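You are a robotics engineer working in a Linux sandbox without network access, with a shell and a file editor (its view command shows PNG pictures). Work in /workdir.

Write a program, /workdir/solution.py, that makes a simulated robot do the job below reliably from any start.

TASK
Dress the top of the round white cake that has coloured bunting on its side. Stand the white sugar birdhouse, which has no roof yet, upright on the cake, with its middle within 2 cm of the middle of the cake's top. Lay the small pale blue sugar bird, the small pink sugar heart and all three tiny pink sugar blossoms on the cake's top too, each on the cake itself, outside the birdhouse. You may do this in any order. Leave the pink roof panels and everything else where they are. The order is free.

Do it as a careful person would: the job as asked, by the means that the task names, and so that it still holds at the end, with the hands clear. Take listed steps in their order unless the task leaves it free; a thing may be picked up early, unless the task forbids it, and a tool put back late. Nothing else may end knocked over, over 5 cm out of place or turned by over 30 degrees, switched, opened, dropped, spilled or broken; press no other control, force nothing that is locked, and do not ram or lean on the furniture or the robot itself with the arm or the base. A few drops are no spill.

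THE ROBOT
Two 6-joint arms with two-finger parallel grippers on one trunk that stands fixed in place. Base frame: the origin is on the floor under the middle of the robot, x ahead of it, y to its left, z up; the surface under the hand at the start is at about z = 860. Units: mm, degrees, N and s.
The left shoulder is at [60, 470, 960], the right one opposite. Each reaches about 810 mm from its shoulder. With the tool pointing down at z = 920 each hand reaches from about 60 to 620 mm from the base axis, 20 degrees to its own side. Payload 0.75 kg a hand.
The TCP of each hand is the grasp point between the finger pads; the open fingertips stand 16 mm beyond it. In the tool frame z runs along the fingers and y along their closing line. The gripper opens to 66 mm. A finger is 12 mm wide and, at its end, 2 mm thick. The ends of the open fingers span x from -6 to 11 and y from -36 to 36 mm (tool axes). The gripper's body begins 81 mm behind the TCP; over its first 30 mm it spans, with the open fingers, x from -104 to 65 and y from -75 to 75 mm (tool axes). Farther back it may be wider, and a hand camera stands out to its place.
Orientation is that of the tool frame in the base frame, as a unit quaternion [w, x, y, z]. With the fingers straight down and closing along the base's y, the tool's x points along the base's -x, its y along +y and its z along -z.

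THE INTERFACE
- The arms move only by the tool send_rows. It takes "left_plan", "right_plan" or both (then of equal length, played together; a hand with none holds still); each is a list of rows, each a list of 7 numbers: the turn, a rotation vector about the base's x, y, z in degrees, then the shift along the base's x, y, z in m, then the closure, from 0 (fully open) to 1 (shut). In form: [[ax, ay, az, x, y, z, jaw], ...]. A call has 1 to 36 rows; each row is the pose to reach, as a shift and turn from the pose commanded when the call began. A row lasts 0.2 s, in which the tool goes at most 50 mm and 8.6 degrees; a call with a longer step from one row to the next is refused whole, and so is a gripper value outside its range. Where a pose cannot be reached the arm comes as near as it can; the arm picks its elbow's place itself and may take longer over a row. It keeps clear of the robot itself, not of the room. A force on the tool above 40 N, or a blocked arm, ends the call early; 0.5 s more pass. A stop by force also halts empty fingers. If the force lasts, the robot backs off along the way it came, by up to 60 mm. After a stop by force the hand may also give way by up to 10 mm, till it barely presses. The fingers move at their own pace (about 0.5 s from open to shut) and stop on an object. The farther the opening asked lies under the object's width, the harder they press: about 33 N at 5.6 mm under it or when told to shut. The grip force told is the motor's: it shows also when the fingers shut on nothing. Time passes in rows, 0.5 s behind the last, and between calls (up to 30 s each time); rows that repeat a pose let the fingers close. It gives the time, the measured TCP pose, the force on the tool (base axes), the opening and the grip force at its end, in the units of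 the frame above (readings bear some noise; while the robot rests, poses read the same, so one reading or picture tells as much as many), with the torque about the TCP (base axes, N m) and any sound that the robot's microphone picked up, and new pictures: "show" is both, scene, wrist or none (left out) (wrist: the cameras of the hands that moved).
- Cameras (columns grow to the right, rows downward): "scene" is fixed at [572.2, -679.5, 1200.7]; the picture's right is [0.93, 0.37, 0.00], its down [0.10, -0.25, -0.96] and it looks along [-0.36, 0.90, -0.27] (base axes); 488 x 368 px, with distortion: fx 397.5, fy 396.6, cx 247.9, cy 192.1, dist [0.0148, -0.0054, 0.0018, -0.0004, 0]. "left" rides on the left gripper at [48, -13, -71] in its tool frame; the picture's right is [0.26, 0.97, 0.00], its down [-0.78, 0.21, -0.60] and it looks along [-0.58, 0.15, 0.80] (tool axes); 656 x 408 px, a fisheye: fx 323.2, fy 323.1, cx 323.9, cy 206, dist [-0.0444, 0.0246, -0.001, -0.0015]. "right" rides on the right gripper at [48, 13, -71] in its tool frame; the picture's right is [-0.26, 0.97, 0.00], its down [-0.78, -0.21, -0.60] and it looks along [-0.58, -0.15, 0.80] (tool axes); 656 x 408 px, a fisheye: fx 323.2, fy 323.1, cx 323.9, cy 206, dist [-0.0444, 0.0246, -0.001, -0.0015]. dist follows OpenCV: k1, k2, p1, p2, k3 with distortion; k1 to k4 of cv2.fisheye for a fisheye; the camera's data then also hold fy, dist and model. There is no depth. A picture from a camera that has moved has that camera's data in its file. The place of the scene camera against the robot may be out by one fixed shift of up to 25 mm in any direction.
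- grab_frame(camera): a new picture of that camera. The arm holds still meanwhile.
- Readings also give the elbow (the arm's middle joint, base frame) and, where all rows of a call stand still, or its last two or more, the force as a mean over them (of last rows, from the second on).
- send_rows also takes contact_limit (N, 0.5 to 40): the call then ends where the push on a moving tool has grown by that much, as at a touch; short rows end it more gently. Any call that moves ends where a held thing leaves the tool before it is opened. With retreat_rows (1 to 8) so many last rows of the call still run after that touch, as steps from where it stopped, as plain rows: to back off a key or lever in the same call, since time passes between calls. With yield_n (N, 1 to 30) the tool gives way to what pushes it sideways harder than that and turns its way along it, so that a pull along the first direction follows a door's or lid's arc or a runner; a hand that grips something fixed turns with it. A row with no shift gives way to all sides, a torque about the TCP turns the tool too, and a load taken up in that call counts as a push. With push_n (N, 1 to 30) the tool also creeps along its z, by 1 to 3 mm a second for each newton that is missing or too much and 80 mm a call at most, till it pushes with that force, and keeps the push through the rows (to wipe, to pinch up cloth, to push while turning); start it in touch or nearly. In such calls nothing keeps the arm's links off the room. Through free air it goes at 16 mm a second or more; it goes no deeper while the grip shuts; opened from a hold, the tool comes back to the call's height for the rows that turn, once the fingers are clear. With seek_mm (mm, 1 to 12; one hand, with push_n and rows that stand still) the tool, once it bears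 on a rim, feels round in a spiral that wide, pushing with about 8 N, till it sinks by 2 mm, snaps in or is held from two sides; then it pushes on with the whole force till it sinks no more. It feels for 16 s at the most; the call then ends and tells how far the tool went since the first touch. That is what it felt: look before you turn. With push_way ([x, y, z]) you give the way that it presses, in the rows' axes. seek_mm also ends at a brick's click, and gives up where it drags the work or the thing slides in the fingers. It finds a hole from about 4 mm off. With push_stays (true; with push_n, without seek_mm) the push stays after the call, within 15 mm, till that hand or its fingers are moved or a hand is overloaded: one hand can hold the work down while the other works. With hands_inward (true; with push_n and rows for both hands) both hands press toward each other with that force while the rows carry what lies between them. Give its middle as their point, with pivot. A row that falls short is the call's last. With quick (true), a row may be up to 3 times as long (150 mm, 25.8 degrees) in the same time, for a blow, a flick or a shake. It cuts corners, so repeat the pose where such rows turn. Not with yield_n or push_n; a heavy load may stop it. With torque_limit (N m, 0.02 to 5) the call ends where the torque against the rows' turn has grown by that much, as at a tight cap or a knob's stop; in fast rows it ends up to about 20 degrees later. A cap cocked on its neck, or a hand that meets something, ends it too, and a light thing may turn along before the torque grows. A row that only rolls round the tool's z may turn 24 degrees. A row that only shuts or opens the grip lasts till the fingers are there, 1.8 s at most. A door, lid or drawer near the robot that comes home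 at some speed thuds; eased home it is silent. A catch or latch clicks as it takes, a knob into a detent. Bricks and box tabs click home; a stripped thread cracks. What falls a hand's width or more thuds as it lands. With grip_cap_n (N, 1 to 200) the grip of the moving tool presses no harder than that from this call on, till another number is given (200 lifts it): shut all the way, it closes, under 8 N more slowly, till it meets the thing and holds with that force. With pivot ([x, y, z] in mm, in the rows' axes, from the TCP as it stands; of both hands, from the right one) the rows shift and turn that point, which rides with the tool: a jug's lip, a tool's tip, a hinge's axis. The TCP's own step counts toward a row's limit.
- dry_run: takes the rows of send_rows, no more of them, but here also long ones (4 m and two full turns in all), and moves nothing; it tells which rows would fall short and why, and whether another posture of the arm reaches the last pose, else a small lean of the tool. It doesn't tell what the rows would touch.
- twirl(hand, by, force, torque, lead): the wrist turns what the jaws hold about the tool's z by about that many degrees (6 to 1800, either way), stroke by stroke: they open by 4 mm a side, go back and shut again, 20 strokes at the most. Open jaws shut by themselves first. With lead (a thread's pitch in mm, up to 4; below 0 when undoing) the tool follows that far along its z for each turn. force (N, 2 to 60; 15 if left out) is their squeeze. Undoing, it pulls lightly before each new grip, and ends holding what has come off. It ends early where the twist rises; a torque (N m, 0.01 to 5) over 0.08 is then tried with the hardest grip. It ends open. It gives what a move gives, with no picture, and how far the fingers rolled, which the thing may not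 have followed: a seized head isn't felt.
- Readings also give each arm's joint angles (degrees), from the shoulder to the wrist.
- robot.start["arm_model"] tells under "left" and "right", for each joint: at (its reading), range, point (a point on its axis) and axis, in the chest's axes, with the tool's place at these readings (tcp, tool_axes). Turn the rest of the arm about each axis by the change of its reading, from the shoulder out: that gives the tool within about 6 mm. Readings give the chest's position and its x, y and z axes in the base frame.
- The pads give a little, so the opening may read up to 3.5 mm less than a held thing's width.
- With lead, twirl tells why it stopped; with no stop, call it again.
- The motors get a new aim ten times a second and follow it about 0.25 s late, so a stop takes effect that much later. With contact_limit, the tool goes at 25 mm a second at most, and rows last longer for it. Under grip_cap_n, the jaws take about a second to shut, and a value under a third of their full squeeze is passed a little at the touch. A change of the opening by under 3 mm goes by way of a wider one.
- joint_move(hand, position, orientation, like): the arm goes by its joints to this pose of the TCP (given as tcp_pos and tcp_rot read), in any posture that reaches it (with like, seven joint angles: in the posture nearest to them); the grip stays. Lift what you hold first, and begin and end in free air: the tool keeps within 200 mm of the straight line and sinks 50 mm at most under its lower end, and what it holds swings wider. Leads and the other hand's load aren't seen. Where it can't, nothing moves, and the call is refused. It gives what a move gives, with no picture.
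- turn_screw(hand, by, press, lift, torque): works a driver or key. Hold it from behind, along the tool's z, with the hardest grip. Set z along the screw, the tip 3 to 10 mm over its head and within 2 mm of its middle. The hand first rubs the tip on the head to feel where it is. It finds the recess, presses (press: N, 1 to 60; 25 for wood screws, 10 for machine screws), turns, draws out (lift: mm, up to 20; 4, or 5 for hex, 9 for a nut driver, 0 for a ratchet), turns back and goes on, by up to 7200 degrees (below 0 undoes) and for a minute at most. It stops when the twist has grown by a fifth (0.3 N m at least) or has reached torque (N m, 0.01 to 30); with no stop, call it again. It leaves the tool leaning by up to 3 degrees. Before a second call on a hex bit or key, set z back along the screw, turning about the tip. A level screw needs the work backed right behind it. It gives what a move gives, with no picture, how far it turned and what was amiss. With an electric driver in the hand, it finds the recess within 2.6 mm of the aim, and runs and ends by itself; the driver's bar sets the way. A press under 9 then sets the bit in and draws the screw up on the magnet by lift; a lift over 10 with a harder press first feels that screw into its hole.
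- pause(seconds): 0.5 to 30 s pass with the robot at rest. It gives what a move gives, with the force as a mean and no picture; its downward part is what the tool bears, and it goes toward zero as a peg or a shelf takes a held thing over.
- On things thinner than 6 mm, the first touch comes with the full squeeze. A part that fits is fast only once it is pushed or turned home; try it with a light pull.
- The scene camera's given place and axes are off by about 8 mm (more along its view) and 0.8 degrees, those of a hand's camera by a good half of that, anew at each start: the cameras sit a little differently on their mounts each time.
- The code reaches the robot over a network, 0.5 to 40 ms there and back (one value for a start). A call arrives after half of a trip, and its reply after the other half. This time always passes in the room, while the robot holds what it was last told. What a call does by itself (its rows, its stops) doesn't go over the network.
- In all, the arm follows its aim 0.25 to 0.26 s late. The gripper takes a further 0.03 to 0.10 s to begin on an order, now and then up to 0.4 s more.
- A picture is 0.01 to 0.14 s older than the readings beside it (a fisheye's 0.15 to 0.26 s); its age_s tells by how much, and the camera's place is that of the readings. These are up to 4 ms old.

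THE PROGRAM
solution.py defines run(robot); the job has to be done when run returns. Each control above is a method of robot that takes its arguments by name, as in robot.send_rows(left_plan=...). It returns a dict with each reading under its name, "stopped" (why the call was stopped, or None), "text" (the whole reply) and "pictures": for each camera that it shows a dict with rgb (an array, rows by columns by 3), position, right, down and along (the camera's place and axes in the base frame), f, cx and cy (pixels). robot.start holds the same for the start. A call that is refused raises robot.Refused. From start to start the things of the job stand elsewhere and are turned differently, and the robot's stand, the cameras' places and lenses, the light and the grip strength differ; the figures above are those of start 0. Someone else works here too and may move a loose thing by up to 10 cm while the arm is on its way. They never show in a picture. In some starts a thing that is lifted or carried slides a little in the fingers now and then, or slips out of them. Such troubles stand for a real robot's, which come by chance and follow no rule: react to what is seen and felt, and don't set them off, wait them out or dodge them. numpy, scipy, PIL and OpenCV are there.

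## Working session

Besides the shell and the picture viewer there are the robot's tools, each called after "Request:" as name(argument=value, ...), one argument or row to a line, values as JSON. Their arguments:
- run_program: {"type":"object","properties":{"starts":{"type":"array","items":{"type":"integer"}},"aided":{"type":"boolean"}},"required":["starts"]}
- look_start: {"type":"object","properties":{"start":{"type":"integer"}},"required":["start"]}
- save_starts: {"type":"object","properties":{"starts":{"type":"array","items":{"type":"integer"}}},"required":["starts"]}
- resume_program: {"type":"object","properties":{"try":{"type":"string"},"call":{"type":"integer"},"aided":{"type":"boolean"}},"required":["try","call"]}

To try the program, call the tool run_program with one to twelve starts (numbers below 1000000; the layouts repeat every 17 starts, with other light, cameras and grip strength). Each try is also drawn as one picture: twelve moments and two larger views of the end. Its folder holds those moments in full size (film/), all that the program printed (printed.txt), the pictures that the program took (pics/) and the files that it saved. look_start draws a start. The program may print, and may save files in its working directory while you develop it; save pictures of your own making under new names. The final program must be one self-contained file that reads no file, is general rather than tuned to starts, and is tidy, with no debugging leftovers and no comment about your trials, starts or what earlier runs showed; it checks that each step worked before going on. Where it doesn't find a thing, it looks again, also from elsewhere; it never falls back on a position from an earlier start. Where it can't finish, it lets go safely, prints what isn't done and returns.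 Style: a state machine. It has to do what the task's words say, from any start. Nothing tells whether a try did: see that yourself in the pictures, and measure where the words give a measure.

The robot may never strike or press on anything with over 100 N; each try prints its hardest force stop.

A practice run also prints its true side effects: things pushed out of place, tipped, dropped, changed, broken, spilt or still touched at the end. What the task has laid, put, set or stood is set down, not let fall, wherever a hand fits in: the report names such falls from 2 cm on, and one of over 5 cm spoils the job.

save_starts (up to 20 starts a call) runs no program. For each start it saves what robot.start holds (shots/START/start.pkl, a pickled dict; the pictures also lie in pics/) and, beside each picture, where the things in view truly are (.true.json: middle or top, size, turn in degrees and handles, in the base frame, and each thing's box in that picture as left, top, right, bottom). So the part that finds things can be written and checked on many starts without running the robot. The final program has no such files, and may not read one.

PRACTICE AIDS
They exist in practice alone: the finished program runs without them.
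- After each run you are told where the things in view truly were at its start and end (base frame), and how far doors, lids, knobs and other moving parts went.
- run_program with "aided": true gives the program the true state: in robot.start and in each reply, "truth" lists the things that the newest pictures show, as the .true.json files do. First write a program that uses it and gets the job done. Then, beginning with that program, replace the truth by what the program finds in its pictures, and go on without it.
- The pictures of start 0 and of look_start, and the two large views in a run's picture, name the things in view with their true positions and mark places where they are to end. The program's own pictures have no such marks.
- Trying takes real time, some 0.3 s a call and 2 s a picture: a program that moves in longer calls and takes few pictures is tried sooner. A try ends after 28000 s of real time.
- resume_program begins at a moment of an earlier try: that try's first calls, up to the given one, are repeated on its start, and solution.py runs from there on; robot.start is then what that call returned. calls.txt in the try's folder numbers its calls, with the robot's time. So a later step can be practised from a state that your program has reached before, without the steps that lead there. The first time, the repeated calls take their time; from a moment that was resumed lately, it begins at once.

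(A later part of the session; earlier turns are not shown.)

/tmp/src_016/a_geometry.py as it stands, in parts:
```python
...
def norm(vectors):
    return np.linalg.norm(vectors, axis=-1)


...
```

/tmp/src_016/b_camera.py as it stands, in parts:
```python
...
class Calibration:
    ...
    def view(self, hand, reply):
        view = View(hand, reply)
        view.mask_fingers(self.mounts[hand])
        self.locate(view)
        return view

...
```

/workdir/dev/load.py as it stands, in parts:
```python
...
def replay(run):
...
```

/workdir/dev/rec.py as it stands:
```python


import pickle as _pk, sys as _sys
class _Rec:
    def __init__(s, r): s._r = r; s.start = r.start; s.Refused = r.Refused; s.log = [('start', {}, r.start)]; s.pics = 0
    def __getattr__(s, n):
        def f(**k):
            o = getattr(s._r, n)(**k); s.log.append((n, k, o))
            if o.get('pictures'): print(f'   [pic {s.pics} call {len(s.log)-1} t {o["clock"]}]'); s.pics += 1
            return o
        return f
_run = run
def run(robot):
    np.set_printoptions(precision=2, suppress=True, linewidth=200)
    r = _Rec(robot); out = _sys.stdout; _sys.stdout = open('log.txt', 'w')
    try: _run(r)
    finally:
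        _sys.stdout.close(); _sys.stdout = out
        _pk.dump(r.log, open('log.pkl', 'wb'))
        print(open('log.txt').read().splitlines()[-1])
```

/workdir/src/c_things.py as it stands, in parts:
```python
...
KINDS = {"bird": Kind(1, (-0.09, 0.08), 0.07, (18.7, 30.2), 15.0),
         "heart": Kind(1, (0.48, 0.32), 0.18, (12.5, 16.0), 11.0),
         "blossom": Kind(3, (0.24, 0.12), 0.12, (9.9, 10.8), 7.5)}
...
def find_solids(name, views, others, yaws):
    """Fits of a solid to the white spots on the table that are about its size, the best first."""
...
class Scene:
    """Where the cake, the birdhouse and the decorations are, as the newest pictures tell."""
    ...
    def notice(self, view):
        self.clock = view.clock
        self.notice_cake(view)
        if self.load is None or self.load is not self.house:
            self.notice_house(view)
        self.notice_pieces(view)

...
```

Request:
run_program(
  starts=[19,20,30,58,26,32,52,61,29,31,47,75],
)

```text
start 19: the program ran to its end; ended at 524 s after 208 calls; force stops 0; side effects: none; picture: runs/021_start19/film.png
truly, at the start (base frame, mm): sugar bird middle [492.0, 254.0, 862.0], turned 4.0 degrees; display cake top top [340.0, 0.0, 960.0], turned -90.0 degrees; sugar blossom middle [255.0, -219.0, 862.0], turned 166.0 degrees; sugar blossom middle [345.0, 295.0, 862.0], turned 173.0 degrees; sugar heart middle [258.0, 172.0, 861.0], turned 99.0 degrees; sugar birdhouse middle [477.0, -70.0, 905.0], turned 0.0 degrees; display cake middle [340.0, 0.0, 910.0], turned -90.0 degrees; kitchen scale tare button middle [524.0, 680.0, 879.0], slid to -0.0 (shut 0.0, open 2.0); dried paste offcut middle [541.0, 624.0, 862.0], turned -55.0 degrees; kitchen scale middle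 [610.0, 735.0, 869.0], turned -90.0 degrees; gum paste ball middle [600.0, 530.0, 884.0]
truly, at the end (base frame, mm): sugar bird middle [309.0, 30.0, 962.0], turned -59.0 degrees; display cake top top [340.0, 0.0, 960.0], turned -90.0 degrees; sugar blossom middle [316.0, -44.0, 962.0], turned 167.0 degrees; sugar blossom middle [365.0, 42.0, 962.0], turned 135.0 degrees; sugar heart middle [391.0, -12.0, 961.0], turned 121.0 degrees; sugar birdhouse middle [340.0, 4.0, 1005.0], turned 66.0 degrees
truly, parts that move: kitchen scale tare button slides from 0 (shut) to 2 (open) mm: -0 at the start, -0 to -0 on the way, -0 at the end; plunger button slides from 0 (shut) to 5 (open) mm: -0 at the start, -0 to -0 on the way, -0 at the end; turntable plate turns from 0 (shut) to 360 (open) degrees: -0 at the start, -0 to -0 on the way, -0 at the end
The cake is dressed.

start 20: the program ran to its end; ended at 458 s after 168 calls; force stops 0; side effects: none; picture: runs/021_start20/film.png
truly, at the start (base frame, mm): sugar bird middle [464.0, 319.0, 862.0], turned 65.0 degrees; display cake top top [340.0, 50.0, 960.0], turned -90.0 degrees; sugar blossom middle [386.0, -229.0, 862.0], turned 106.0 degrees; sugar blossom middle [462.0, -161.0, 862.0], turned -64.0 degrees; sugar blossom middle [457.0, 284.0, 862.0], turned 14.0 degrees; sugar heart middle [346.0, 281.0, 861.0], turned -48.0 degrees; sugar birdhouse middle [374.0, -83.0, 905.0], turned 0.0 degrees; display cake middle [340.0, 50.0, 910.0], turned -90.0 degrees; drying pad middle [635.0, 245.0, 869.0], turned -94.0 degrees; sugar roof panel middle [642.0, -103.0, 877.0], turned -84.0 degrees
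truly, at the end (base frame, mm): sugar bird middle [304.0, 72.0, 962.0], turned -57.0 degrees; display cake top top [341.0, 50.0, 960.0], turned -90.0 degrees; sugar blossom middle [316.0, 8.0, 962.0], turned 112.0 degrees; sugar blossom middle [365.0, 9.0, 962.0], turned -86.0 degrees; sugar blossom middle [365.0, 93.0, 962.0], turned -63.0 degrees; sugar heart middle [384.0, 48.0, 961.0], turned -72.0 degrees; sugar birdhouse middle [338.0, 55.0, 1005.0], turned -100.0 degrees
truly, parts that move: plunger button slides from 0 (shut) to 5 (open) mm: -0 at the start, -0 to -0 on the way, -0 at the end; turntable plate turns from 0 (shut) to 360 (open) degrees: -0 at the start, -0 to -0 on the way, -0 at the end
The cake is dressed.

start 30: the program ran to its end; ended at 475 s after 189 calls; force stops 0; side effects: none; picture: runs/021_start30/film.png
truly, at the start (base frame, mm): sugar bird middle [510.0, 203.0, 862.0], turned 162.0 degrees; display cake top top [340.0, 0.0, 960.0], turned -90.0 degrees; sugar blossom middle [471.0, -271.0, 862.0], turned -32.0 degrees; sugar blossom middle [428.0, 307.0, 862.0], turned -81.0 degrees; sugar heart middle [434.0, 107.0, 861.0], turned -122.0 degrees; sugar birdhouse middle [481.0, -163.0, 905.0], turned 0.0 degrees; display cake middle [340.0, 0.0, 910.0], turned -90.0 degrees; drying pad middle [635.0, 195.0, 869.0], turned -94.0 degrees; sugar disc middle [660.0, 197.0, 876.0], turned -90.0 degrees
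truly, at the end (base frame, mm): sugar bird middle [301.0, 29.0, 962.0], turned 144.0 degrees; display cake top top [341.0, 0.0, 960.0], turned -90.0 degrees; sugar blossom middle [315.0, -43.0, 962.0], turned -50.0 degrees; sugar blossom middle [364.0, 42.0, 962.0], turned -153.0 degrees; sugar heart middle [388.0, -12.0, 961.0], turned -93.0 degrees; sugar birdhouse middle [342.0, 1.0, 1005.0], turned 60.0 degrees
truly, parts that move: plunger button slides from 0 (shut) to 5 (open) mm: -0 at the start, -0 to -0 on the way, -0 at the end; turntable plate turns from 0 (shut) to 360 (open) degrees: -0 at the start, -0 to -0 on the way, -0 at the end; kitchen scale tare button slides from 0 (shut) to 2 (open) mm: -0 at the start, -0 to -0 on the way, -0 at the end
The cake is dressed.

start 58: the program ran to its end; ended at 635 s after 231 calls; force stops 0; side effects: none; picture: runs/021_start58/film.png
truly, at the start (base frame, mm): sugar bird middle [423.0, 130.0, 862.0], turned -25.0 degrees; display cake top top [340.0, 0.0, 960.0], turned -90.0 degrees; sugar blossom middle [243.0, -71.0, 862.0], turned -93.0 degrees; sugar blossom middle [480.0, 241.0, 862.0], turned -19.0 degrees; sugar heart middle [259.0, 153.0, 861.0], turned -173.0 degrees; sugar birdhouse middle [459.0, -151.0, 905.0], turned 0.0 degrees; display cake middle [340.0, 0.0, 910.0], turned -90.0 degrees
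truly, at the end (base frame, mm): sugar bird middle [360.0, 40.0, 962.0], turned -75.0 degrees; display cake top top [340.0, 0.0, 960.0], turned -90.0 degrees; sugar blossom middle [384.0, -18.0, 962.0], turned -83.0 degrees; sugar blossom middle [289.0, -1.0, 962.0], turned -59.0 degrees; sugar heart middle [309.0, 35.0, 961.0], turned 163.0 degrees; sugar birdhouse middle [341.0, 0.0, 1005.0], turned 61.0 degrees
truly, parts that move: plunger button slides from 0 (shut) to 5 (open) mm: -0 at the start, -0 to -0 on the way, -0 at the end; turntable plate turns from 0 (shut) to 360 (open) degrees: -0 at the start, -0 to -0 on the way, -0 at the end
The cake is dressed.

start 26: the program ran to its end; ended at 700 s after 258 calls; force stops 0; side effects: none; picture: runs/021_start26/film.png
truly, at the start (base frame, mm): sugar bird middle [438.0, 193.0, 862.0], turned 88.0 degrees; display cake top top [390.0, 0.0, 960.0], turned -90.0 degrees; sugar blossom middle [402.0, -278.0, 862.0], turned -72.0 degrees; sugar blossom middle [505.0, 139.0, 862.0], turned -20.0 degrees; sugar heart middle [376.0, 179.0, 861.0], turned -33.0 degrees; sugar birdhouse middle [547.0, -100.0, 905.0], turned 0.0 degrees; display cake middle [390.0, 0.0, 910.0], turned -90.0 degrees
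truly, at the end (base frame, mm): sugar bird middle [355.0, 28.0, 962.0], turned -59.0 degrees; display cake top top [390.0, 0.0, 960.0], turned -90.0 degrees; sugar blossom middle [362.0, -41.0, 962.0], turned -127.0 degrees; sugar blossom middle [414.0, 44.0, 962.0], turned -80.0 degrees; sugar heart middle [438.0, -14.0, 961.0], turned -89.0 degrees; sugar birdhouse middle [388.0, 7.0, 1005.0], turned 70.0 degrees
truly, parts that move: turntable plate turns from 0 (shut) to 360 (open) degrees: -0 at the start, -0 to -0 on the way, -0 at the end; plunger button slides from 0 (shut) to 5 (open) mm: -0 at the start, -0 to -0 on the way, -0 at the end
The cake is dressed.

start 32: the program ran to its end; ended at 555 s after 201 calls; force stops 0; side effects: none; picture: runs/021_start32/film.png
truly, at the start (base frame, mm): sugar bird middle [371.0, 112.0, 862.0], turned 34.0 degrees; display cake top top [340.0, 0.0, 960.0], turned -90.0 degrees; sugar blossom middle [339.0, -292.0, 862.0], turned -123.0 degrees; sugar blossom middle [400.0, -252.0, 862.0], turned -149.0 degrees; sugar blossom middle [477.0, 128.0, 862.0], turned -152.0 degrees; sugar heart middle [403.0, 150.0, 861.0], turned 62.0 degrees; sugar birdhouse middle [451.0, -305.0, 905.0], turned 0.0 degrees; display cake middle [340.0, 0.0, 910.0], turned -90.0 degrees
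truly, at the end (base frame, mm): sugar bird middle [385.0, 8.0, 962.0], turned 142.0 degrees; display cake top top [342.0, 0.0, 960.0], turned -89.0 degrees; sugar blossom middle [318.0, -43.0, 962.0], turned -62.0 degrees; sugar blossom middle [377.0, -24.0, 962.0], turned -67.0 degrees; sugar blossom middle [291.0, 10.0, 962.0], turned -147.0 degrees; sugar heart middle [316.0, 43.0, 961.0], turned -1.0 degrees; sugar birdhouse middle [343.0, 5.0, 1005.0], turned 56.0 degrees
truly, parts that move: plunger button slides from 0 (shut) to 5 (open) mm: -0 at the start, -0 to -0 on the way, -0 at the end; turntable plate turns from 0 (shut) to 360 (open) degrees: -0 at the start, -0 to -0 on the way, -0 at the end
Not done, or not seen done: bird

start 52: the program ran to its end; ended at 472 s after 175 calls; force stops 0; side effects: none; picture: runs/021_start52/film.png
truly, at the start (base frame, mm): sugar bird middle [363.0, 326.0, 862.0], turned 58.0 degrees; display cake top top [340.0, 50.0, 960.0], turned -90.0 degrees; sugar blossom middle [235.0, -180.0, 862.0], turned 166.0 degrees; sugar blossom middle [296.0, -180.0, 862.0], turned -172.0 degrees; sugar heart middle [332.0, 160.0, 861.0], turned 104.0 degrees; sugar birdhouse middle [387.0, -236.0, 905.0], turned 0.0 degrees; display cake middle [340.0, 50.0, 910.0], turned -90.0 degrees; sugar roof panel middle [642.0, -103.0, 877.0], turned -84.0 degrees
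truly, at the end (base frame, mm): sugar bird middle [392.0, 39.0, 962.0], turned -73.0 degrees; display cake top top [342.0, 50.0, 960.0], turned -91.0 degrees; sugar blossom middle [315.0, 3.0, 962.0], turned 175.0 degrees; sugar blossom middle [319.0, 94.0, 962.0], turned 64.0 degrees; sugar heart middle [295.0, 62.0, 961.0], turned 118.0 degrees; sugar birdhouse middle [340.0, 54.0, 1005.0], turned 66.0 degrees
truly, parts that move: plunger button slides from 0 (shut) to 5 (open) mm: -0 at the start, -0 to -0 on the way, -0 at the end; turntable plate turns from 0 (shut) to 360 (open) degrees: -0 at the start, -0 to -0 on the way, -0 at the end
The cake is dressed.

start 61: the program ran to its end; ended at 435 s after 176 calls; force stops 0; side effects: none; picture: runs/021_start61/film.png
truly, at the start (base frame, mm): sugar bird middle [455.0, 281.0, 862.0], turned -100.0 degrees; display cake top top [340.0, 0.0, 960.0], turned -90.0 degrees; sugar blossom middle [281.0, -134.0, 862.0], turned -126.0 degrees; sugar blossom middle [413.0, -279.0, 862.0], turned -19.0 degrees; sugar blossom middle [401.0, 311.0, 862.0], turned -22.0 degrees; sugar heart middle [456.0, 87.0, 861.0], turned -51.0 degrees; sugar birdhouse middle [355.0, -233.0, 905.0], turned 0.0 degrees; display cake middle [340.0, 0.0, 910.0], turned -90.0 degrees; sugar roof panel middle [642.0, -153.0, 877.0], turned -84.0 degrees; drying pad middle [645.0, -195.0, 869.0], turned -87.0 degrees; sugar roof panel middle [648.0, -237.0, 877.0], turned -93.0 degrees
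truly, at the end (base frame, mm): sugar bird middle [300.0, 36.0, 962.0], turned 108.0 degrees; display cake top top [341.0, 0.0, 960.0], turned -90.0 degrees; sugar blossom middle [362.0, 43.0, 962.0], turned -80.0 degrees; sugar heart middle [387.0, -12.0, 961.0], turned -17.0 degrees; sugar birdhouse middle [339.0, 2.0, 1005.0], turned 60.0 degrees
truly, parts that move: plunger button slides from 0 (shut) to 5 (open) mm: -0 at the start, -0 to -0 on the way, -0 at the end; turntable plate turns from 0 (shut) to 360 (open) degrees: -0 at the start, -0 to -0 on the way, -0 at the end; kitchen scale tare button slides from 0 (shut) to 2 (open) mm: -0 at the start, -0 to -0 on the way, -0 at the end
The cake is dressed.

start 29: the program ran to its end; ended at 497 s after 194 calls; force stops 0; side effects: sugar heart tipped; picture: runs/021_start29/film.png
truly, at the start (base frame, mm): sugar bird middle [509.0, 169.0, 862.0], turned -61.0 degrees; display cake top top [340.0, 0.0, 960.0], turned -90.0 degrees; sugar blossom middle [341.0, -126.0, 862.0], turned 95.0 degrees; sugar blossom middle [322.0, -290.0, 862.0], turned 120.0 degrees; sugar heart middle [477.0, 234.0, 861.0], turned 116.0 degrees; sugar birdhouse middle [433.0, -136.0, 905.0], turned 0.0 degrees; display cake middle [340.0, 0.0, 910.0], turned -90.0 degrees; drying pad middle [635.0, 195.0, 869.0], turned -94.0 degrees; sugar disc middle [660.0, 197.0, 876.0], turned -90.0 degrees; gum paste sheet middle [590.0, 410.0, 872.0]
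truly, at the end (base frame, mm): sugar bird middle [305.0, 31.0, 962.0], turned -60.0 degrees; display cake top top [339.0, 0.0, 960.0], turned -90.0 degrees; sugar blossom middle [313.0, -41.0, 962.0], turned 132.0 degrees; sugar blossom middle [359.0, 44.0, 962.0], turned 120.0 degrees; sugar heart middle [389.0, -1.0, 961.0], turned -122.0 degrees; sugar birdhouse middle [338.0, 4.0, 1005.0], turned -110.0 degrees
truly, parts that move: plunger button slides from 0 (shut) to 5 (open) mm: -0 at the start, -0 to -0 on the way, -0 at the end; turntable plate turns from 0 (shut) to 360 (open) degrees: -0 at the start, -0 to -0 on the way, -0 at the end
The cake is dressed.

start 31: the program ran to its end; ended at 593 s after 217 calls; force stops 0; side effects: sugar bird was dropped, not set down; sugar bird was let fall 10 cm into its place; picture: runs/021_start31/film.png
truly, at the start (base frame, mm): sugar bird middle [507.0, 89.0, 862.0], turned -56.0 degrees; display cake top top [340.0, 0.0, 960.0], turned -90.0 degrees; sugar blossom middle [465.0, -317.0, 862.0], turned 156.0 degrees; sugar blossom middle [290.0, 287.0, 862.0], turned -159.0 degrees; sugar heart middle [518.0, 207.0, 861.0], turned 90.0 degrees; sugar birdhouse middle [475.0, -194.0, 905.0], turned 0.0 degrees; display cake middle [340.0, 0.0, 910.0], turned -90.0 degrees; kitchen scale tare button middle [524.0, 680.0, 879.0], slid to -0.0 (shut 0.0, open 2.0); dried paste offcut middle [541.0, 624.0, 862.0], turned -55.0 degrees; gum paste ball middle [600.0, 530.0, 884.0]; kitchen scale middle [610.0, 735.0, 869.0], turned -90.0 degrees
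truly, at the end (base frame, mm): sugar bird middle [448.0, 23.0, 862.0], turned -92.0 degrees; display cake top top [340.0, 0.0, 960.0], turned -90.0 degrees; sugar blossom middle [364.0, -44.0, 962.0], turned -156.0 degrees; sugar blossom middle [313.0, -43.0, 962.0], turned -135.0 degrees; sugar blossom middle [290.0, 10.0, 962.0], turned -168.0 degrees; sugar heart middle [314.0, 43.0, 961.0], turned 104.0 degrees; sugar birdhouse middle [337.0, 0.0, 1005.0], turned 61.0 degrees
truly, parts that move: kitchen scale tare button slides from 0 (shut) to 2 (open) mm: -0 at the start, -0 to -0 on the way, -0 at the end; plunger button slides from 0 (shut) to 5 (open) mm: -0 at the start, -0 to -0 on the way, -0 at the end; turntable plate turns from 0 (shut) to 360 (open) degrees: -0 at the start, -0 to -0 on the way, -0 at the end
Not done, or not seen done: bird

start 47: the program ran to its end; ended at 530 s after 206 calls; force stops 0; side effects: none; picture: runs/021_start47/film.png
truly, at the start (base frame, mm): sugar bird middle [510.0, 203.0, 862.0], turned 162.0 degrees; display cake top top [340.0, 0.0, 960.0], turned -90.0 degrees; sugar blossom middle [416.0, -112.0, 862.0], turned -36.0 degrees; sugar blossom middle [471.0, -271.0, 862.0], turned -32.0 degrees; sugar blossom middle [428.0, 307.0, 862.0], turned -81.0 degrees; sugar heart middle [434.0, 107.0, 861.0], turned -122.0 degrees; sugar birdhouse middle [481.0, -163.0, 905.0], turned 0.0 degrees; display cake middle [340.0, 0.0, 910.0], turned -90.0 degrees
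truly, at the end (base frame, mm): sugar bird middle [298.0, 29.0, 962.0], turned 109.0 degrees; display cake top top [340.0, 0.0, 960.0], turned -90.0 degrees; sugar blossom middle [362.0, -46.0, 962.0], turned -84.0 degrees; sugar blossom middle [314.0, -45.0, 962.0], turned -48.0 degrees; sugar blossom middle [365.0, 44.0, 962.0], turned -136.0 degrees; sugar heart middle [387.0, -14.0, 961.0], turned -97.0 degrees; sugar birdhouse middle [341.0, -1.0, 1005.0], turned 55.0 degrees
truly, parts that move: plunger button slides from 0 (shut) to 5 (open) mm: -0 at the start, -0 to -0 on the way, -0 at the end; turntable plate turns from 0 (shut) to 360 (open) degrees: -0 at the start, -0 to -0 on the way, -0 at the end
The cake is dressed.

start 75: the program ran to its end; ended at 459 s after 181 calls; force stops 0; side effects: none; picture: runs/021_start75/film.png
truly, at the start (base frame, mm): sugar bird middle [423.0, 130.0, 862.0], turned -25.0 degrees; display cake top top [340.0, 0.0, 960.0], turned -90.0 degrees; sugar blossom middle [243.0, -71.0, 862.0], turned -93.0 degrees; sugar blossom middle [480.0, 241.0, 862.0], turned -19.0 degrees; sugar heart middle [259.0, 153.0, 861.0], turned -173.0 degrees; sugar birdhouse middle [459.0, -151.0, 905.0], turned 0.0 degrees; display cake middle [340.0, 0.0, 910.0], turned -90.0 degrees; sugar perch middle [602.0, 245.0, 880.0], turned -90.0 degrees; drying pad middle [635.0, 195.0, 869.0], turned -94.0 degrees; sugar disc middle [660.0, 197.0, 876.0], turned -90.0 degrees; sugar roof panel middle [642.0, -153.0, 877.0], turned -84.0 degrees
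truly, at the end (base frame, mm): sugar bird middle [308.0, 32.0, 962.0], turned -70.0 degrees; display cake top top [340.0, 0.0, 960.0], turned -90.0 degrees; sugar blossom middle [381.0, -19.0, 962.0], turned -85.0 degrees; sugar blossom middle [290.0, 2.0, 962.0], turned -99.0 degrees; sugar heart middle [367.0, 45.0, 961.0], turned 142.0 degrees; sugar birdhouse middle [340.0, 1.0, 1005.0], turned 60.0 degrees
truly, parts that move: plunger button slides from 0 (shut) to 5 (open) mm: -0 at the start, -0 to -0 on the way, -0 at the end; turntable plate turns from 0 (shut) to 360 (open) degrees: -0 at the start, -0 to -0 on the way, -0 at the end
The cake is dressed.
```

```bash
cd /workdir; for s in 31 29 32; do echo "== $s"; grep -n -E '^[a-z_]+: |width|^(nudge|give_up|take)|hard to|   lay|^Not|^The' runs/021_start$s/log.txt | cut -c1-130; grep -c '^search' runs/021_start$s/log.txt; done; grep '   pieces' runs/021_start31/log.txt | tail -1;  grep '   pieces' runs/021_start32/log.txt | tail -1
```

```text
== 31
32:take bird [508.  83. 882. -90.  21.]
40:   width 16.5 19.5 [ 0.98 -1.18  0.43]
43:carry: stopped in row 15 (left hand): the held thing left the tool; the commanded pose is now the measured one
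56:align: the bird doesn't lie as it seemed to
69:take heart [523. 200. 882. -73.   0.]
77:   width 13.5 13.0 [ 1.2  -0.43  1.02]
82:   lay [318.28  38.78 960.  ] [318.28  38.78 960.   -60.     0.  ] 13.4
100:take blossom [295. 284. 882. -52.   0.]
109:   width 9.7 10.5 [ 0.53 -0.97  0.21]
114:   lay [293.72   6.47 960.  ] [293.72   6.47 960.   -60.     0.  ] 9.7
131:take blossom [ 395. -111.  882.  118.    8.]
139:   width 9.3 10.7 [ 0.45 -0.37  0.62]
144:   lay [365.87 -48.22 960.  ] [365.87 -48.22 960.    60.     8.  ] 9.3
162:take blossom [ 464. -322.  882.   11.    0.]
170:   width 9.5 10.4 [-0.62  0.76  0.71]
175:   lay [318.24 -46.97 960.  ] [318.24 -46.97 960.    80.     0.  ] 9.5
193:align: the bird doesn't lie as it seemed to
206:align: the bird doesn't lie as it seemed to
219:align: the bird doesn't lie as it seemed to
232:align: the bird doesn't lie as it seemed to
245:align: the bird doesn't lie as it seemed to
258:align: the bird doesn't lie as it seemed to
271:align: the bird doesn't lie as it seemed to
284:align: the bird doesn't lie as it seemed to
297:take birdhouse [ 475. -199.  973.   -1.    8.]
304:   width 45.4 45.0 [-0.14 -0.32 -1.19]
311:   lay [343.36  -5.53 960.  ] [342.34  -5.37 980.78  60.     7.91] 45.4
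329:Not done, or not seen done: bird
0
== 29
32:take bird [508. 171. 882. -96.   0.]
40:   width 17.2 19.4 [-1.77  0.37  0.2 ]
45:   lay [302.09  32.03 960.  ] [ 302.09   32.03  960.   -100.      0.  ] 17.0
63:take heart [478. 235. 882. -27.  15.]
71:   width 12.9 13.2 [-1.53 -1.74 -0.42]
74:carry: stopped in row 13 (left hand): the held thing left the tool; the commanded pose is now the measured one
87:take heart [499. 188. 882. -35.  21.]
98:   width 5.3 13.3 [1.07 1.63 0.45]
99:take: the fingers missed the heart
112:take heart [505. 181. 882. -46.  15.]
120:   width 13.1 12.9 [-0.17 -1.65 -0.16]
125:   lay [390.33   2.65 960.  ] [390.33   2.65 960.   -80.    15.  ] 13.1
143:take blossom [462. 132. 882. -38.   8.]
151:   width 9.5 10.5 [-0.06 -1.62  0.25]
156:   lay [364.37  46.66 960.  ] [364.37  46.66 960.   -60.     8.  ] 9.5
174:take blossom [ 343. -125.  882.   58.   26.]
182:   width 10.0 10.7 [ 1.9  -0.72 -0.05]
187:   lay [372.16 -31.79 960.  ] [372.16 -31.79 960.    60.    26.  ] 10.0
205:take blossom [ 325. -288.  882.   49.    0.]
214:   width 9.4 10.5 [-1.8   0.02  0.44]
219:   lay [316.4  -41.59 960.  ] [316.4  -41.59 960.    60.     0.  ] 9.4
237:take birdhouse [ 437. -135.  973.  179.   15.]
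244:   width 45.2 45.0 [-0.46 -1.51 -3.98]
251:   lay [341.31   2.98 960.  ] [340.28   4.62 981.55  70.    14.19] 45.2
278:The cake is dressed.
0
== 32
32:take heart [406. 151. 882.  25.   0.]
40:   width 13.2 13.3 [-0.49  0.01  1.27]
45:   lay [316.78  43.48 960.  ] [316.78  43.48 960.   -40.     0.  ] 13.2
63:take blossom [481. 127. 882. -45.   0.]
71:   width 9.6 10.4 [0.05 0.83 1.29]
76:   lay [292.9   11.08 960.  ] [292.9   11.08 960.   -40.     0.  ] 9.6
94:take blossom [ 403. -253.  882.  -43.   15.]
102:   width 9.6 10.5 [0.41 0.16 0.23]
107:   lay [380.48 -28.34 960.  ] [380.48 -28.34 960.    40.    15.  ] 9.6
125:take blossom [ 342. -293.  882.   25.    0.]
134:   width 9.7 10.3 [ 0.4  -1.7   0.35]
139:   lay [318.23 -44.66 960.  ] [318.23 -44.66 960.    80.     0.  ] 9.7
157:nudge bird [350. 109. 882. -90.  15.]
175:take bird [ 398.  110.  882. -171.   31.]
183:   width 16.4 21.9 [-1.04  0.3   0.55]
188:   lay [390.35   9.1  960.  ] [390.35   9.1  960.   -80.    31.  ] 16.4
207:take birdhouse [ 453. -306.  973.   -0.   15.]
214:   width 45.2 45.0 [-0.42 -0.95 -2.23]
221:   lay [343.25   2.19 960.  ] [342.37   2.65 980.53  55.    14.01] 45.2
254:nudge blossom [301. -41. 982.  70.  26.]
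297:Not done, or not seen done: bird
0
   pieces [('bird', [450.0, 20.0, 860.0], 0), ('heart', [315.0, 38.0, 960.0], 1), ('blossom', [292.0, 7.0, 960.0], 1), ('blossom', [364.0, -48.0, 960.0], 1), ('blossom', [314.0, -45.0, 960.0], 1)] house [339.71  -3.88 960.  ] cake [342.8   -3.59 860.  ]
   pieces [('heart', [318.0, 42.0, 960.0], 1), ('blossom', [293.0, 9.0, 960.0], 1), ('blossom', [378.0, -25.0, 960.0], 1), ('bird', [389.0, 5.0, 960.0], 1), ('blossom', [319.0, -44.0, 960.0], 1)] house [347.05   4.39 960.  ] cake [344.32  -1.08 860.  ]
```

```bash
cd /workdir && sed -n 183,212p runs/021_start31/log.txt | grep -v 'house fit' | cut -c1-200; echo; sed -n 74,112p runs/021_start29/log.txt | grep -v -E 'house fit|lower' | cut -c1-200; echo; sed -n 232,297p runs/021_start32/log.txt | grep -v -E 'lower' | cut -c1-270; cat /tmp/v.py
```

```text
choose blossom [ 318.  -47. 1020.   80.    0.]
   pieces [('bird', [450.0, 20.0, 860.0], 0), ('heart', [317.0, 38.0, 960.0], 1), ('blossom', [294.0, 6.0, 960.0], 1), ('blossom', [366.0, -48.0, 960.0], 1), ('blossom', [316.0, -47.0, 960.0], 1)] hou
approach bird [ 318.  -47. 1020.   80.    0.]
   [pic 33 call 133 t 355.1]
align bird [ 480.  112.  977. -120.   38.]
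   [pic 34 call 136 t 366.9]
   moved [-0.59 -1.06  0.  ] [ 432.63   30.78  860.   -120.     38.  ] Nudge [ 30.31 -17.5    0.     0.     0.  ] gap 12.7
align: the bird doesn't lie as it seemed to
recover bird [ 433.   32.  882. -120.   38.]
   [pic 35 call 140 t 374.6]
choose bird [ 444.   74. 1027. -120.   38.]
   pieces [('bird', [450.0, 21.0, 860.0], 1), ('heart', [317.0, 37.0, 960.0], 1), ('blossom', [294.0, 5.0, 960.0], 1), ('blossom', [366.0, -49.0, 960.0], 1), ('blossom', [316.0, -48.0, 960.0], 1)] hou
approach bird [ 444.   74. 1027. -120.   38.]
   [pic 36 call 141 t 377.7]
align bird [ 486.  106.  977. -120.   38.]
   [pic 37 call 144 t 386.6]
   moved [-0.33 -0.94  0.  ] [ 449.6    18.62  860.   -122.26   38.  ] Grasp  gap 14.0
align: the bird doesn't lie as it seemed to
recover bird [ 450.   20.  882. -122.   38.]
   [pic 38 call 147 t 393.2]
choose bird [ 444.   81. 1027. -122.   38.]
   pieces [('bird', [450.0, 20.0, 860.0], 0), ('heart', [317.0, 37.0, 960.0], 1), ('blossom', [294.0, 4.0, 960.0], 1), ('blossom', [366.0, -50.0, 960.0], 1), ('blossom', [316.0, -48.0, 960.0], 1)] hou
approach bird [ 444.   81. 1027. -122.   38.]

carry: stopped in row 13 (left hand): the held thing left the tool; the commanded pose is now the measured one
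recover heart [468. 211. 974. -30.  15.]
   [pic 17 call 57 t 176.9]
choose heart [ 457.  218. 1034.  -30.   15.]
   pieces [('blossom', [461.0, 133.0, 860.0], 1), ('blossom', [324.0, -289.0, 860.0], 1), ('blossom', [342.0, -125.0, 860.0], 1), ('bird', [305.0, 34.0, 960.0], 1), ('heart', [498.0, 190.0, 860.0], 1)
approach heart [ 457.  218. 1034.  -30.   15.]
   [pic 18 call 58 t 182.5]
align heart [462. 215. 977. -35.  21.]
   [pic 19 call 61 t 194.5]
   moved [-0.26 -0.72  0.  ] [498.4  187.57 860.   -35.39  21.  ] Grasp  gap 38.0
take heart [499. 188. 882. -35.  21.]
   touch 3 -0.6 [-0.45 -0.8  -0.63] 12.5 199.2
   touch 2 -0.6 [-0.45 -0.7  -0.63] 8.1 200.2
   close 16.6 2.4 [ 1.97  2.99 -0.34] 5.3 206.7
   close 7.2 12.6 [ 1.1   1.69 -0.12] 7.0 208.4
   close 5.7 4.1 [1.2  1.8  0.38] 4.1 209.8
   close 5.3 3.7 [1.07 1.73 0.38] 5.4 210.9
   close 5.3 3.2 [1.07 1.63 0.38] 8.6 212.1
   width 5.3 13.3 [1.07 1.63 0.45]
take: the fingers missed the heart
recover heart [498. 188. 860. -35.  21.]
   [pic 20 call 75 t 220.1]
choose heart [ 483.  199. 1027.  -35.   21.]
   pieces [('blossom', [461.0, 133.0, 860.0], 1), ('blossom', [324.0, -289.0, 860.0], 1), ('blossom', [342.0, -125.0, 860.0], 1), ('bird', [305.0, 34.0, 960.0], 1), ('heart', [497.0, 188.0, 860.0], 1)
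approach heart [ 483.  199. 1027.  -35.   21.]
   [pic 21 call 76 t 226.1]
align heart [461. 213. 977. -34.  21.]
   [pic 22 call 79 t 237.8]
   moved [-0.05 -0.41  0.  ] [504.92 180.53 860.   -45.6   15.  ] Grasp  gap 36.8
take heart [505. 181. 882. -46.  15.]

   house fit [ -3.09   1.12 100.  ] 54 13 0.52
   [pic 38 call 172 t 435.1]
   house fit [  2.25   4.76 100.  ] 58 51 0.79
choose birdhouse [ 254.  -12. 1068.    9.    8.]
   pieces [('heart', [316.0, 44.0, 960.0], 1), ('blossom', [291.0, 10.0, 960.0], 1), ('blossom', [376.0, -25.0, 960.0], 1), ('blossom', [314.0, -42.0, 960.0], 1), ('bird', [388.0, 4.0, 960.0], 1)] house [344.84   4.24 960.  ] cake [342.59  -0.52 860.  ]
inspect birdhouse [ 254.  -12. 1068.    9.    8.]
   [pic 39 call 174 t 447.9]
   house fit [ -2.88  -1.32 100.  ] 52 30 0.64
choose birdhouse [ 372.   87. 1068. -109.    8.]
   pieces [('heart', [318.0, 46.0, 960.0], 1), ('blossom', [292.0, 12.0, 960.0], 1), ('blossom', [377.0, -24.0, 960.0], 1), ('blossom', [315.0, -41.0, 960.0], 1), ('bird', [389.0, 6.0, 960.0], 1)] house [345.96   5.43 960.  ] cake [343.7    0.66 860.  ]
inspect birdhouse [ 372.   87. 1068. -109.    8.]
   [pic 40 call 176 t 461.2]
   house fit [ -2.36   6.66 100.  ] 55 53 0.82
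choose birdhouse [ 373.  -83. 1068.  109.    8.]
   pieces [('heart', [319.0, 44.0, 960.0], 1), ('blossom', [293.0, 9.0, 960.0], 1), ('blossom', [379.0, -27.0, 960.0], 1), ('blossom', [318.0, -44.0, 960.0], 0), ('bird', [390.0, 4.0, 960.0], 1)] house [342.61   5.03 960.  ] cake [344.97  -1.63 860.  ]
approach blossom [ 373.  -83. 1068.  109.    8.]
   [pic 41 call 177 t 466.4]
   house fit [  0.22   5.2  100.  ] 55 43 0.64
align blossom [ 293. -106. 1068.   80.   31.]
   [pic 42 call 179 t 475.9]
   house fit [ -2.36   6.66 100.  ] 55 0 0.0
   moved [-0.11  1.75  0.  ] [300.72 -39.28 960.    70.    26.  ] Nudge [15.35 -5.59  0.    0.    0.  ] gap 13.4
nudge blossom [301. -41. 982.  70.  26.]
   touch 3 0.1 [-1.27  0.79  0.51] 11.6 480.9
   touch 2 0.1 [-1.27  0.89  0.51] 4.8 481.9
   nudged [-5.84  2.1   0.73] [-12.9, -10.6, 1.8]
   [pic 43 call 190 t 490.4]
   house fit [ -0.4    3.13 100.  ] 54 38 0.74
choose blossom [ 298.  -94. 1068.   70.   26.]
   pieces [('heart', [319.0, 43.0, 960.0], 1), ('blossom', [293.0, 6.0, 960.0], 1), ('blossom', [378.0, -27.0, 960.0], 1), ('bird', [390.0, 4.0, 960.0], 1), ('blossom', [320.0, -47.0, 960.0], 1)] house [344.53   0.98 960.  ] cake [344.93  -2.15 860.  ]
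inspect blossom [ 298.  -94. 1068.   70.   26.]
   [pic 44 call 192 t 501.4]
   house fit [  2.41   2.62 100.  ] 53 44 0.75
choose blossom [ 296.   74. 1068.  -59.    8.]
   pieces [('heart', [318.0, 45.0, 960.0], 1), ('blossom', [293.0, 12.0, 960.0], 1), ('blossom', [379.0, -23.0, 960.0], 1), ('bird', [390.0, 8.0, 960.0], 1), ('blossom', [321.0, -43.0, 960.0], 1)] house [347.66   4.49 960.  ] cake [345.25   1.88 860.  ]
inspect blossom [ 296.   74. 1068.  -59.    8.]
   [pic 45 call 193 t 506.1]
   house fit [ -2.28   0.1  100.  ] 47 28 0.38
choose blossom [ 372.   82. 1068. -109.    8.]
   pieces [('heart', [319.0, 45.0, 960.0], 1), ('blossom', [294.0, 11.0, 960.0], 1), ('blossom', [379.0, -24.0, 960.0], 1), ('bird', [390.0, 7.0, 960.0], 1), ('blossom', [321.0, -43.0, 960.0], 1)] house [347.79   3.77 960.  ] cake [345.38   1.16 860.  ]
inspect blossom [ 372.   82. 1068. -109.    8.]
   [pic 46 call 195 t 519.5]
   house fit [ -1.88   8.46 100.  ] 56 39 0.73
choose blossom [ 371.  -88. 1068.  109.    8.]
   pieces [('heart', [320.0, 43.0, 960.0], 1), ('blossom', [295.0, 8.0, 960.0], 1), ('blossom', [381.0, -26.0, 960.0], 1), ('bird', [392.0, 5.0, 960.0], 1), ('blossom', [323.0, -46.0, 960.0], 1)] house [344.69   6.88 960.  ] cake [346.57  -1.58 860.  ]
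inspect blossom [ 371.  -88. 1068.  109.    8.]
   [pic 47 call 196 t 524.2]
   house fit [ -1.58   3.3  100.  ] 55 15 0.56
choose blossom [ 296.  -80. 1068.   59.    8.]
   pieces [('heart', [319.0, 42.0, 960.0], 1), ('blossom', [294.0, 7.0, 960.0], 1), ('blossom', [379.0, -26.0, 960.0], 1), ('bird', [390.0, 4.0, 960.0], 1), ('blossom', [321.0, -46.0, 960.0], 1)] house [343.43   6.23 960.  ] cake [345.31  -2.23 860.  ]
inspect blossom [ 296.  -80. 1068.   59.    8.]
   [pic 48 call 198 t 535.8]
   house fit [  2.7    4.66 100.  ] 58 50 0.77
choose blossom [ 254.   11. 1068.   -9.    8.]
   pieces [('heart', [317.0, 43.0, 960.0], 1), ('blossom', [293.0, 10.0, 960.0], 1), ('blossom', [378.0, -24.0, 960.0], 1), ('bird', [389.0, 6.0, 960.0], 1), ('blossom', [320.0, -43.0, 960.0], 1)] house [346.76   4.97 960.  ] cake [344.06   0.31 860.  ]
inspect blossom [ 254.   11. 1068.   -9.    8.]
   [pic 49 call 200 t 548.3]
   house fit [  2.72   5.46 100.  ] 59 52 0.77
choose blossom [ 254.  -17. 1068.    9.    8.]
   pieces [('heart', [318.0, 42.0, 960.0], 1), ('blossom', [293.0, 9.0, 960.0], 1), ('blossom', [378.0, -25.0, 960.0], 1), ('bird', [389.0, 5.0, 960.0], 1), ('blossom', [319.0, -44.0, 960.0], 1)] house [347.05   4.39 960.  ] cake [344.32  -1.08 860.  ]
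inspect blossom [ 254.  -17. 1068.    9.    8.]
finish blossom [ 254.  -17. 1068.    9.    8.]
Not done, or not seen done: bird
exec(open('/workdir/dev/load.py').read())
L,V=views_of(sys.argv[1])
idx=eval(sys.argv[2]);print(len(V))
ims=[]
for i in idx:
    im=V[i].rgb.copy();cv2.putText(im,str(i),(5,25),0,0.8,(255,255,0),2);ims.append(im)
sheet(ims,int(sys.argv[3]) if len(sys.argv)>3 else 3,'/tmp/a.png',float(sys.argv[4]) if len(sys.argv)>4 else 0.8)
```

```bash
cd /workdir && cat > /tmp/f1.py <<'E'
exec(open('/workdir/dev/load.py').read())
R=[]
def DBG2(S,place,size,co,tint,fits):
    if fits:
        a=S.view.place-place
        R.append((run,j,min(fits)[2],not min(fits)[0],S.level,*size,co,norm(a[:2])/a[2],*place[:2]))
for run in sys.argv[2:]:
    L,V,C=replay(run)
    S=Scene(find_solids('cake',V[:10],[],(0,))[0],V[:10]) if (j:=0)==0 else None
    for j,v in list(enumerate(V))[10:]:
        if 8<v.opening<18 or 44<v.opening<47: continue
        S.notice(v)
pickle.dump(R,open(sys.argv[1],'wb'))
E
(python /tmp/f1.py /tmp/fa.pkl 021_start{19,20,30,58,26,32} & python /tmp/f1.py /tmp/fb.pkl 021_start{52,61,29,31,47,75}; wait); cat > /tmp/f2.py <<'E'
exec(open('/workdir/dev/load.py').read())
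R=pickle.load(open('/tmp/fa.pkl','rb'))+pickle.load(open('/tmp/fb.pkl','rb'))
for name,k in KINDS.items():
    A=np.array([r[3:9] for r in R if r[2]==name],float);A=A[A[:,4]<1.2]
    for a,b in ((0,.4),(.4,.7),(.7,1),(1,1.4),(1.4,2),(2,9)):
        m=(A[:,5]>=a)&(A[:,5]<b)
        if m.any(): print(name,a,m.sum(),'nonflat',(A[m,0]==0).sum(),'dmin',np.percentile(A[m,2]-k.size[0],[0,5,50,95,100]).round(1),'dmax',np.percentile(A[m,3]-k.size[1],[0,5,50,95,100]).round(1))
for r in R:
    if not r[3] and r[7]<0.9: print(r[:3],np.round(r[4:],2))
E
python /tmp/f2.py
```

```text
bird 0 33 nonflat 0 dmin [-0.9 -0.8  0.1  0.6  1.1] dmax [-1.1 -0.8 -0.1  0.6  0.9]
bird 0.4 42 nonflat 0 dmin [-0.6 -0.3  0.4  1.6  1.8] dmax [-1.  -0.8  0.2  1.6  2. ]
bird 0.7 15 nonflat 1 dmin [-4.5 -1.8 -0.   1.7  1.9] dmax [-4.2 -2.2  0.2  2.3  2.8]
bird 1 13 nonflat 4 dmin [0.6 0.6 1.  1.1 1.1] dmax [ 0.2  0.2  0.5 18.6 18.7]
bird 1.4 7 nonflat 1 dmin [0.7 0.8 2.1 2.2 2.2] dmax [ 0.2  0.2  2.6 12.1 16.1]
heart 0 24 nonflat 0 dmin [-0.8 -0.6 -0.2  0.3  0.6] dmax [-0.8 -0.7 -0.1  0.3  0.4]
heart 0.4 71 nonflat 0 dmin [-1.3 -0.7  0.   0.6  0.8] dmax [-0.9 -0.8  0.1  0.7  0.9]
heart 0.7 47 nonflat 2 dmin [-6.9 -1.3  0.1  0.8  0.9] dmax [-7.5 -1.2  0.2  0.9  1. ]
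heart 1 6 nonflat 0 dmin [-0.7 -0.6  0.1  0.7  0.8] dmax [-0.5 -0.4 -0.   1.1  1.3]
heart 1.4 1 nonflat 0 dmin [0.8 0.8 0.8 0.8 0.8] dmax [-0.9 -0.9 -0.9 -0.9 -0.9]
blossom 0 99 nonflat 0 dmin [-0.8 -0.2 -0.1  0.5  0.6] dmax [-0.7 -0.5 -0.1  0.3  0.7]
blossom 0.4 182 nonflat 1 dmin [-1.5 -0.8 -0.1  0.6  0.6] dmax [-0.9 -0.5 -0.1  0.5  1.1]
blossom 0.7 68 nonflat 4 dmin [-6.1 -1.3 -0.2  0.6  1. ] dmax [-1.4 -0.7  0.1  1.1  1.2]
blossom 1 16 nonflat 1 dmin [-1.1 -0.9 -0.3  0.3  0.4] dmax [-0.7 -0.7  0.2  1.5  1.8]
blossom 1.4 4 nonflat 0 dmin [-0.4 -0.4 -0.3  0.   0.1] dmax [1.1 1.1 1.1 1.2 1.2]
('021_start32', 40, 'blossom') [960.     8.4   10.17   0.78   0.58 317.53 -44.32]
('021_start31', 15, 'bird') [860.    19.84  46.33   0.51   1.42 450.16  20.17]
('021_start31', 37, 'bird') [860.    19.84  48.67   0.51   1.39 450.32  19.94]
('021_start31', 43, 'bird') [860.    19.84  48.03   0.5    1.37 450.12  19.7 ]
('021_start31', 49, 'bird') [860.    19.84  48.93   0.5    1.35 450.17  19.74]
('021_start31', 55, 'bird') [860.    19.84  47.23   0.51   1.39 450.1   19.7 ]
```

```bash
cd /workdir; ls; wc -l src/*; cat build.sh; ls runs | tail -30
```

```text
build.sh
dev
pics
runs
shots
solution.py
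src
start0
  128 src/a_geometry.py
  311 src/b_camera.py
  408 src/c_things.py
  307 src/d_planner.py
  151 src/e_arm.py
  412 src/f_job.py
 1717 total
#!/bin/bash
cd /workdir
python - "$@" <<'PY'
import glob,sys
parts=[open(f).read().strip('\n') for f in sorted(glob.glob('src/*.py'))]
s='\n\n\n'.join(parts)+'\n'
for a in sys.argv[1:]:
    if a.endswith('.py'): s+=open(a).read()
if 'dev' in sys.argv: s+='\nDBG = print\nDBG2 = lambda *a: None\n'+open('dev/rec.py').read()
else: s=''.join(l for l in s.splitlines(True) if not l.lstrip().startswith('DBG'))
open('solution.py','w').write(s)
compile(s,'solution.py','exec')
print(len(s.splitlines()),'lines')
PY
017_start3
017_start4
017_start5
018_start0
018_start14
018_start3
018_start4
018_start5
019_start0
019_start1
019_start14
019_start3
020_start0
020_start13
020_start14
020_start3
020_start5
020_start9
021_start19
021_start20
021_start26
021_start29
021_start30
021_start31
021_start32
021_start47
021_start52
021_start58
021_start61
021_start75
```

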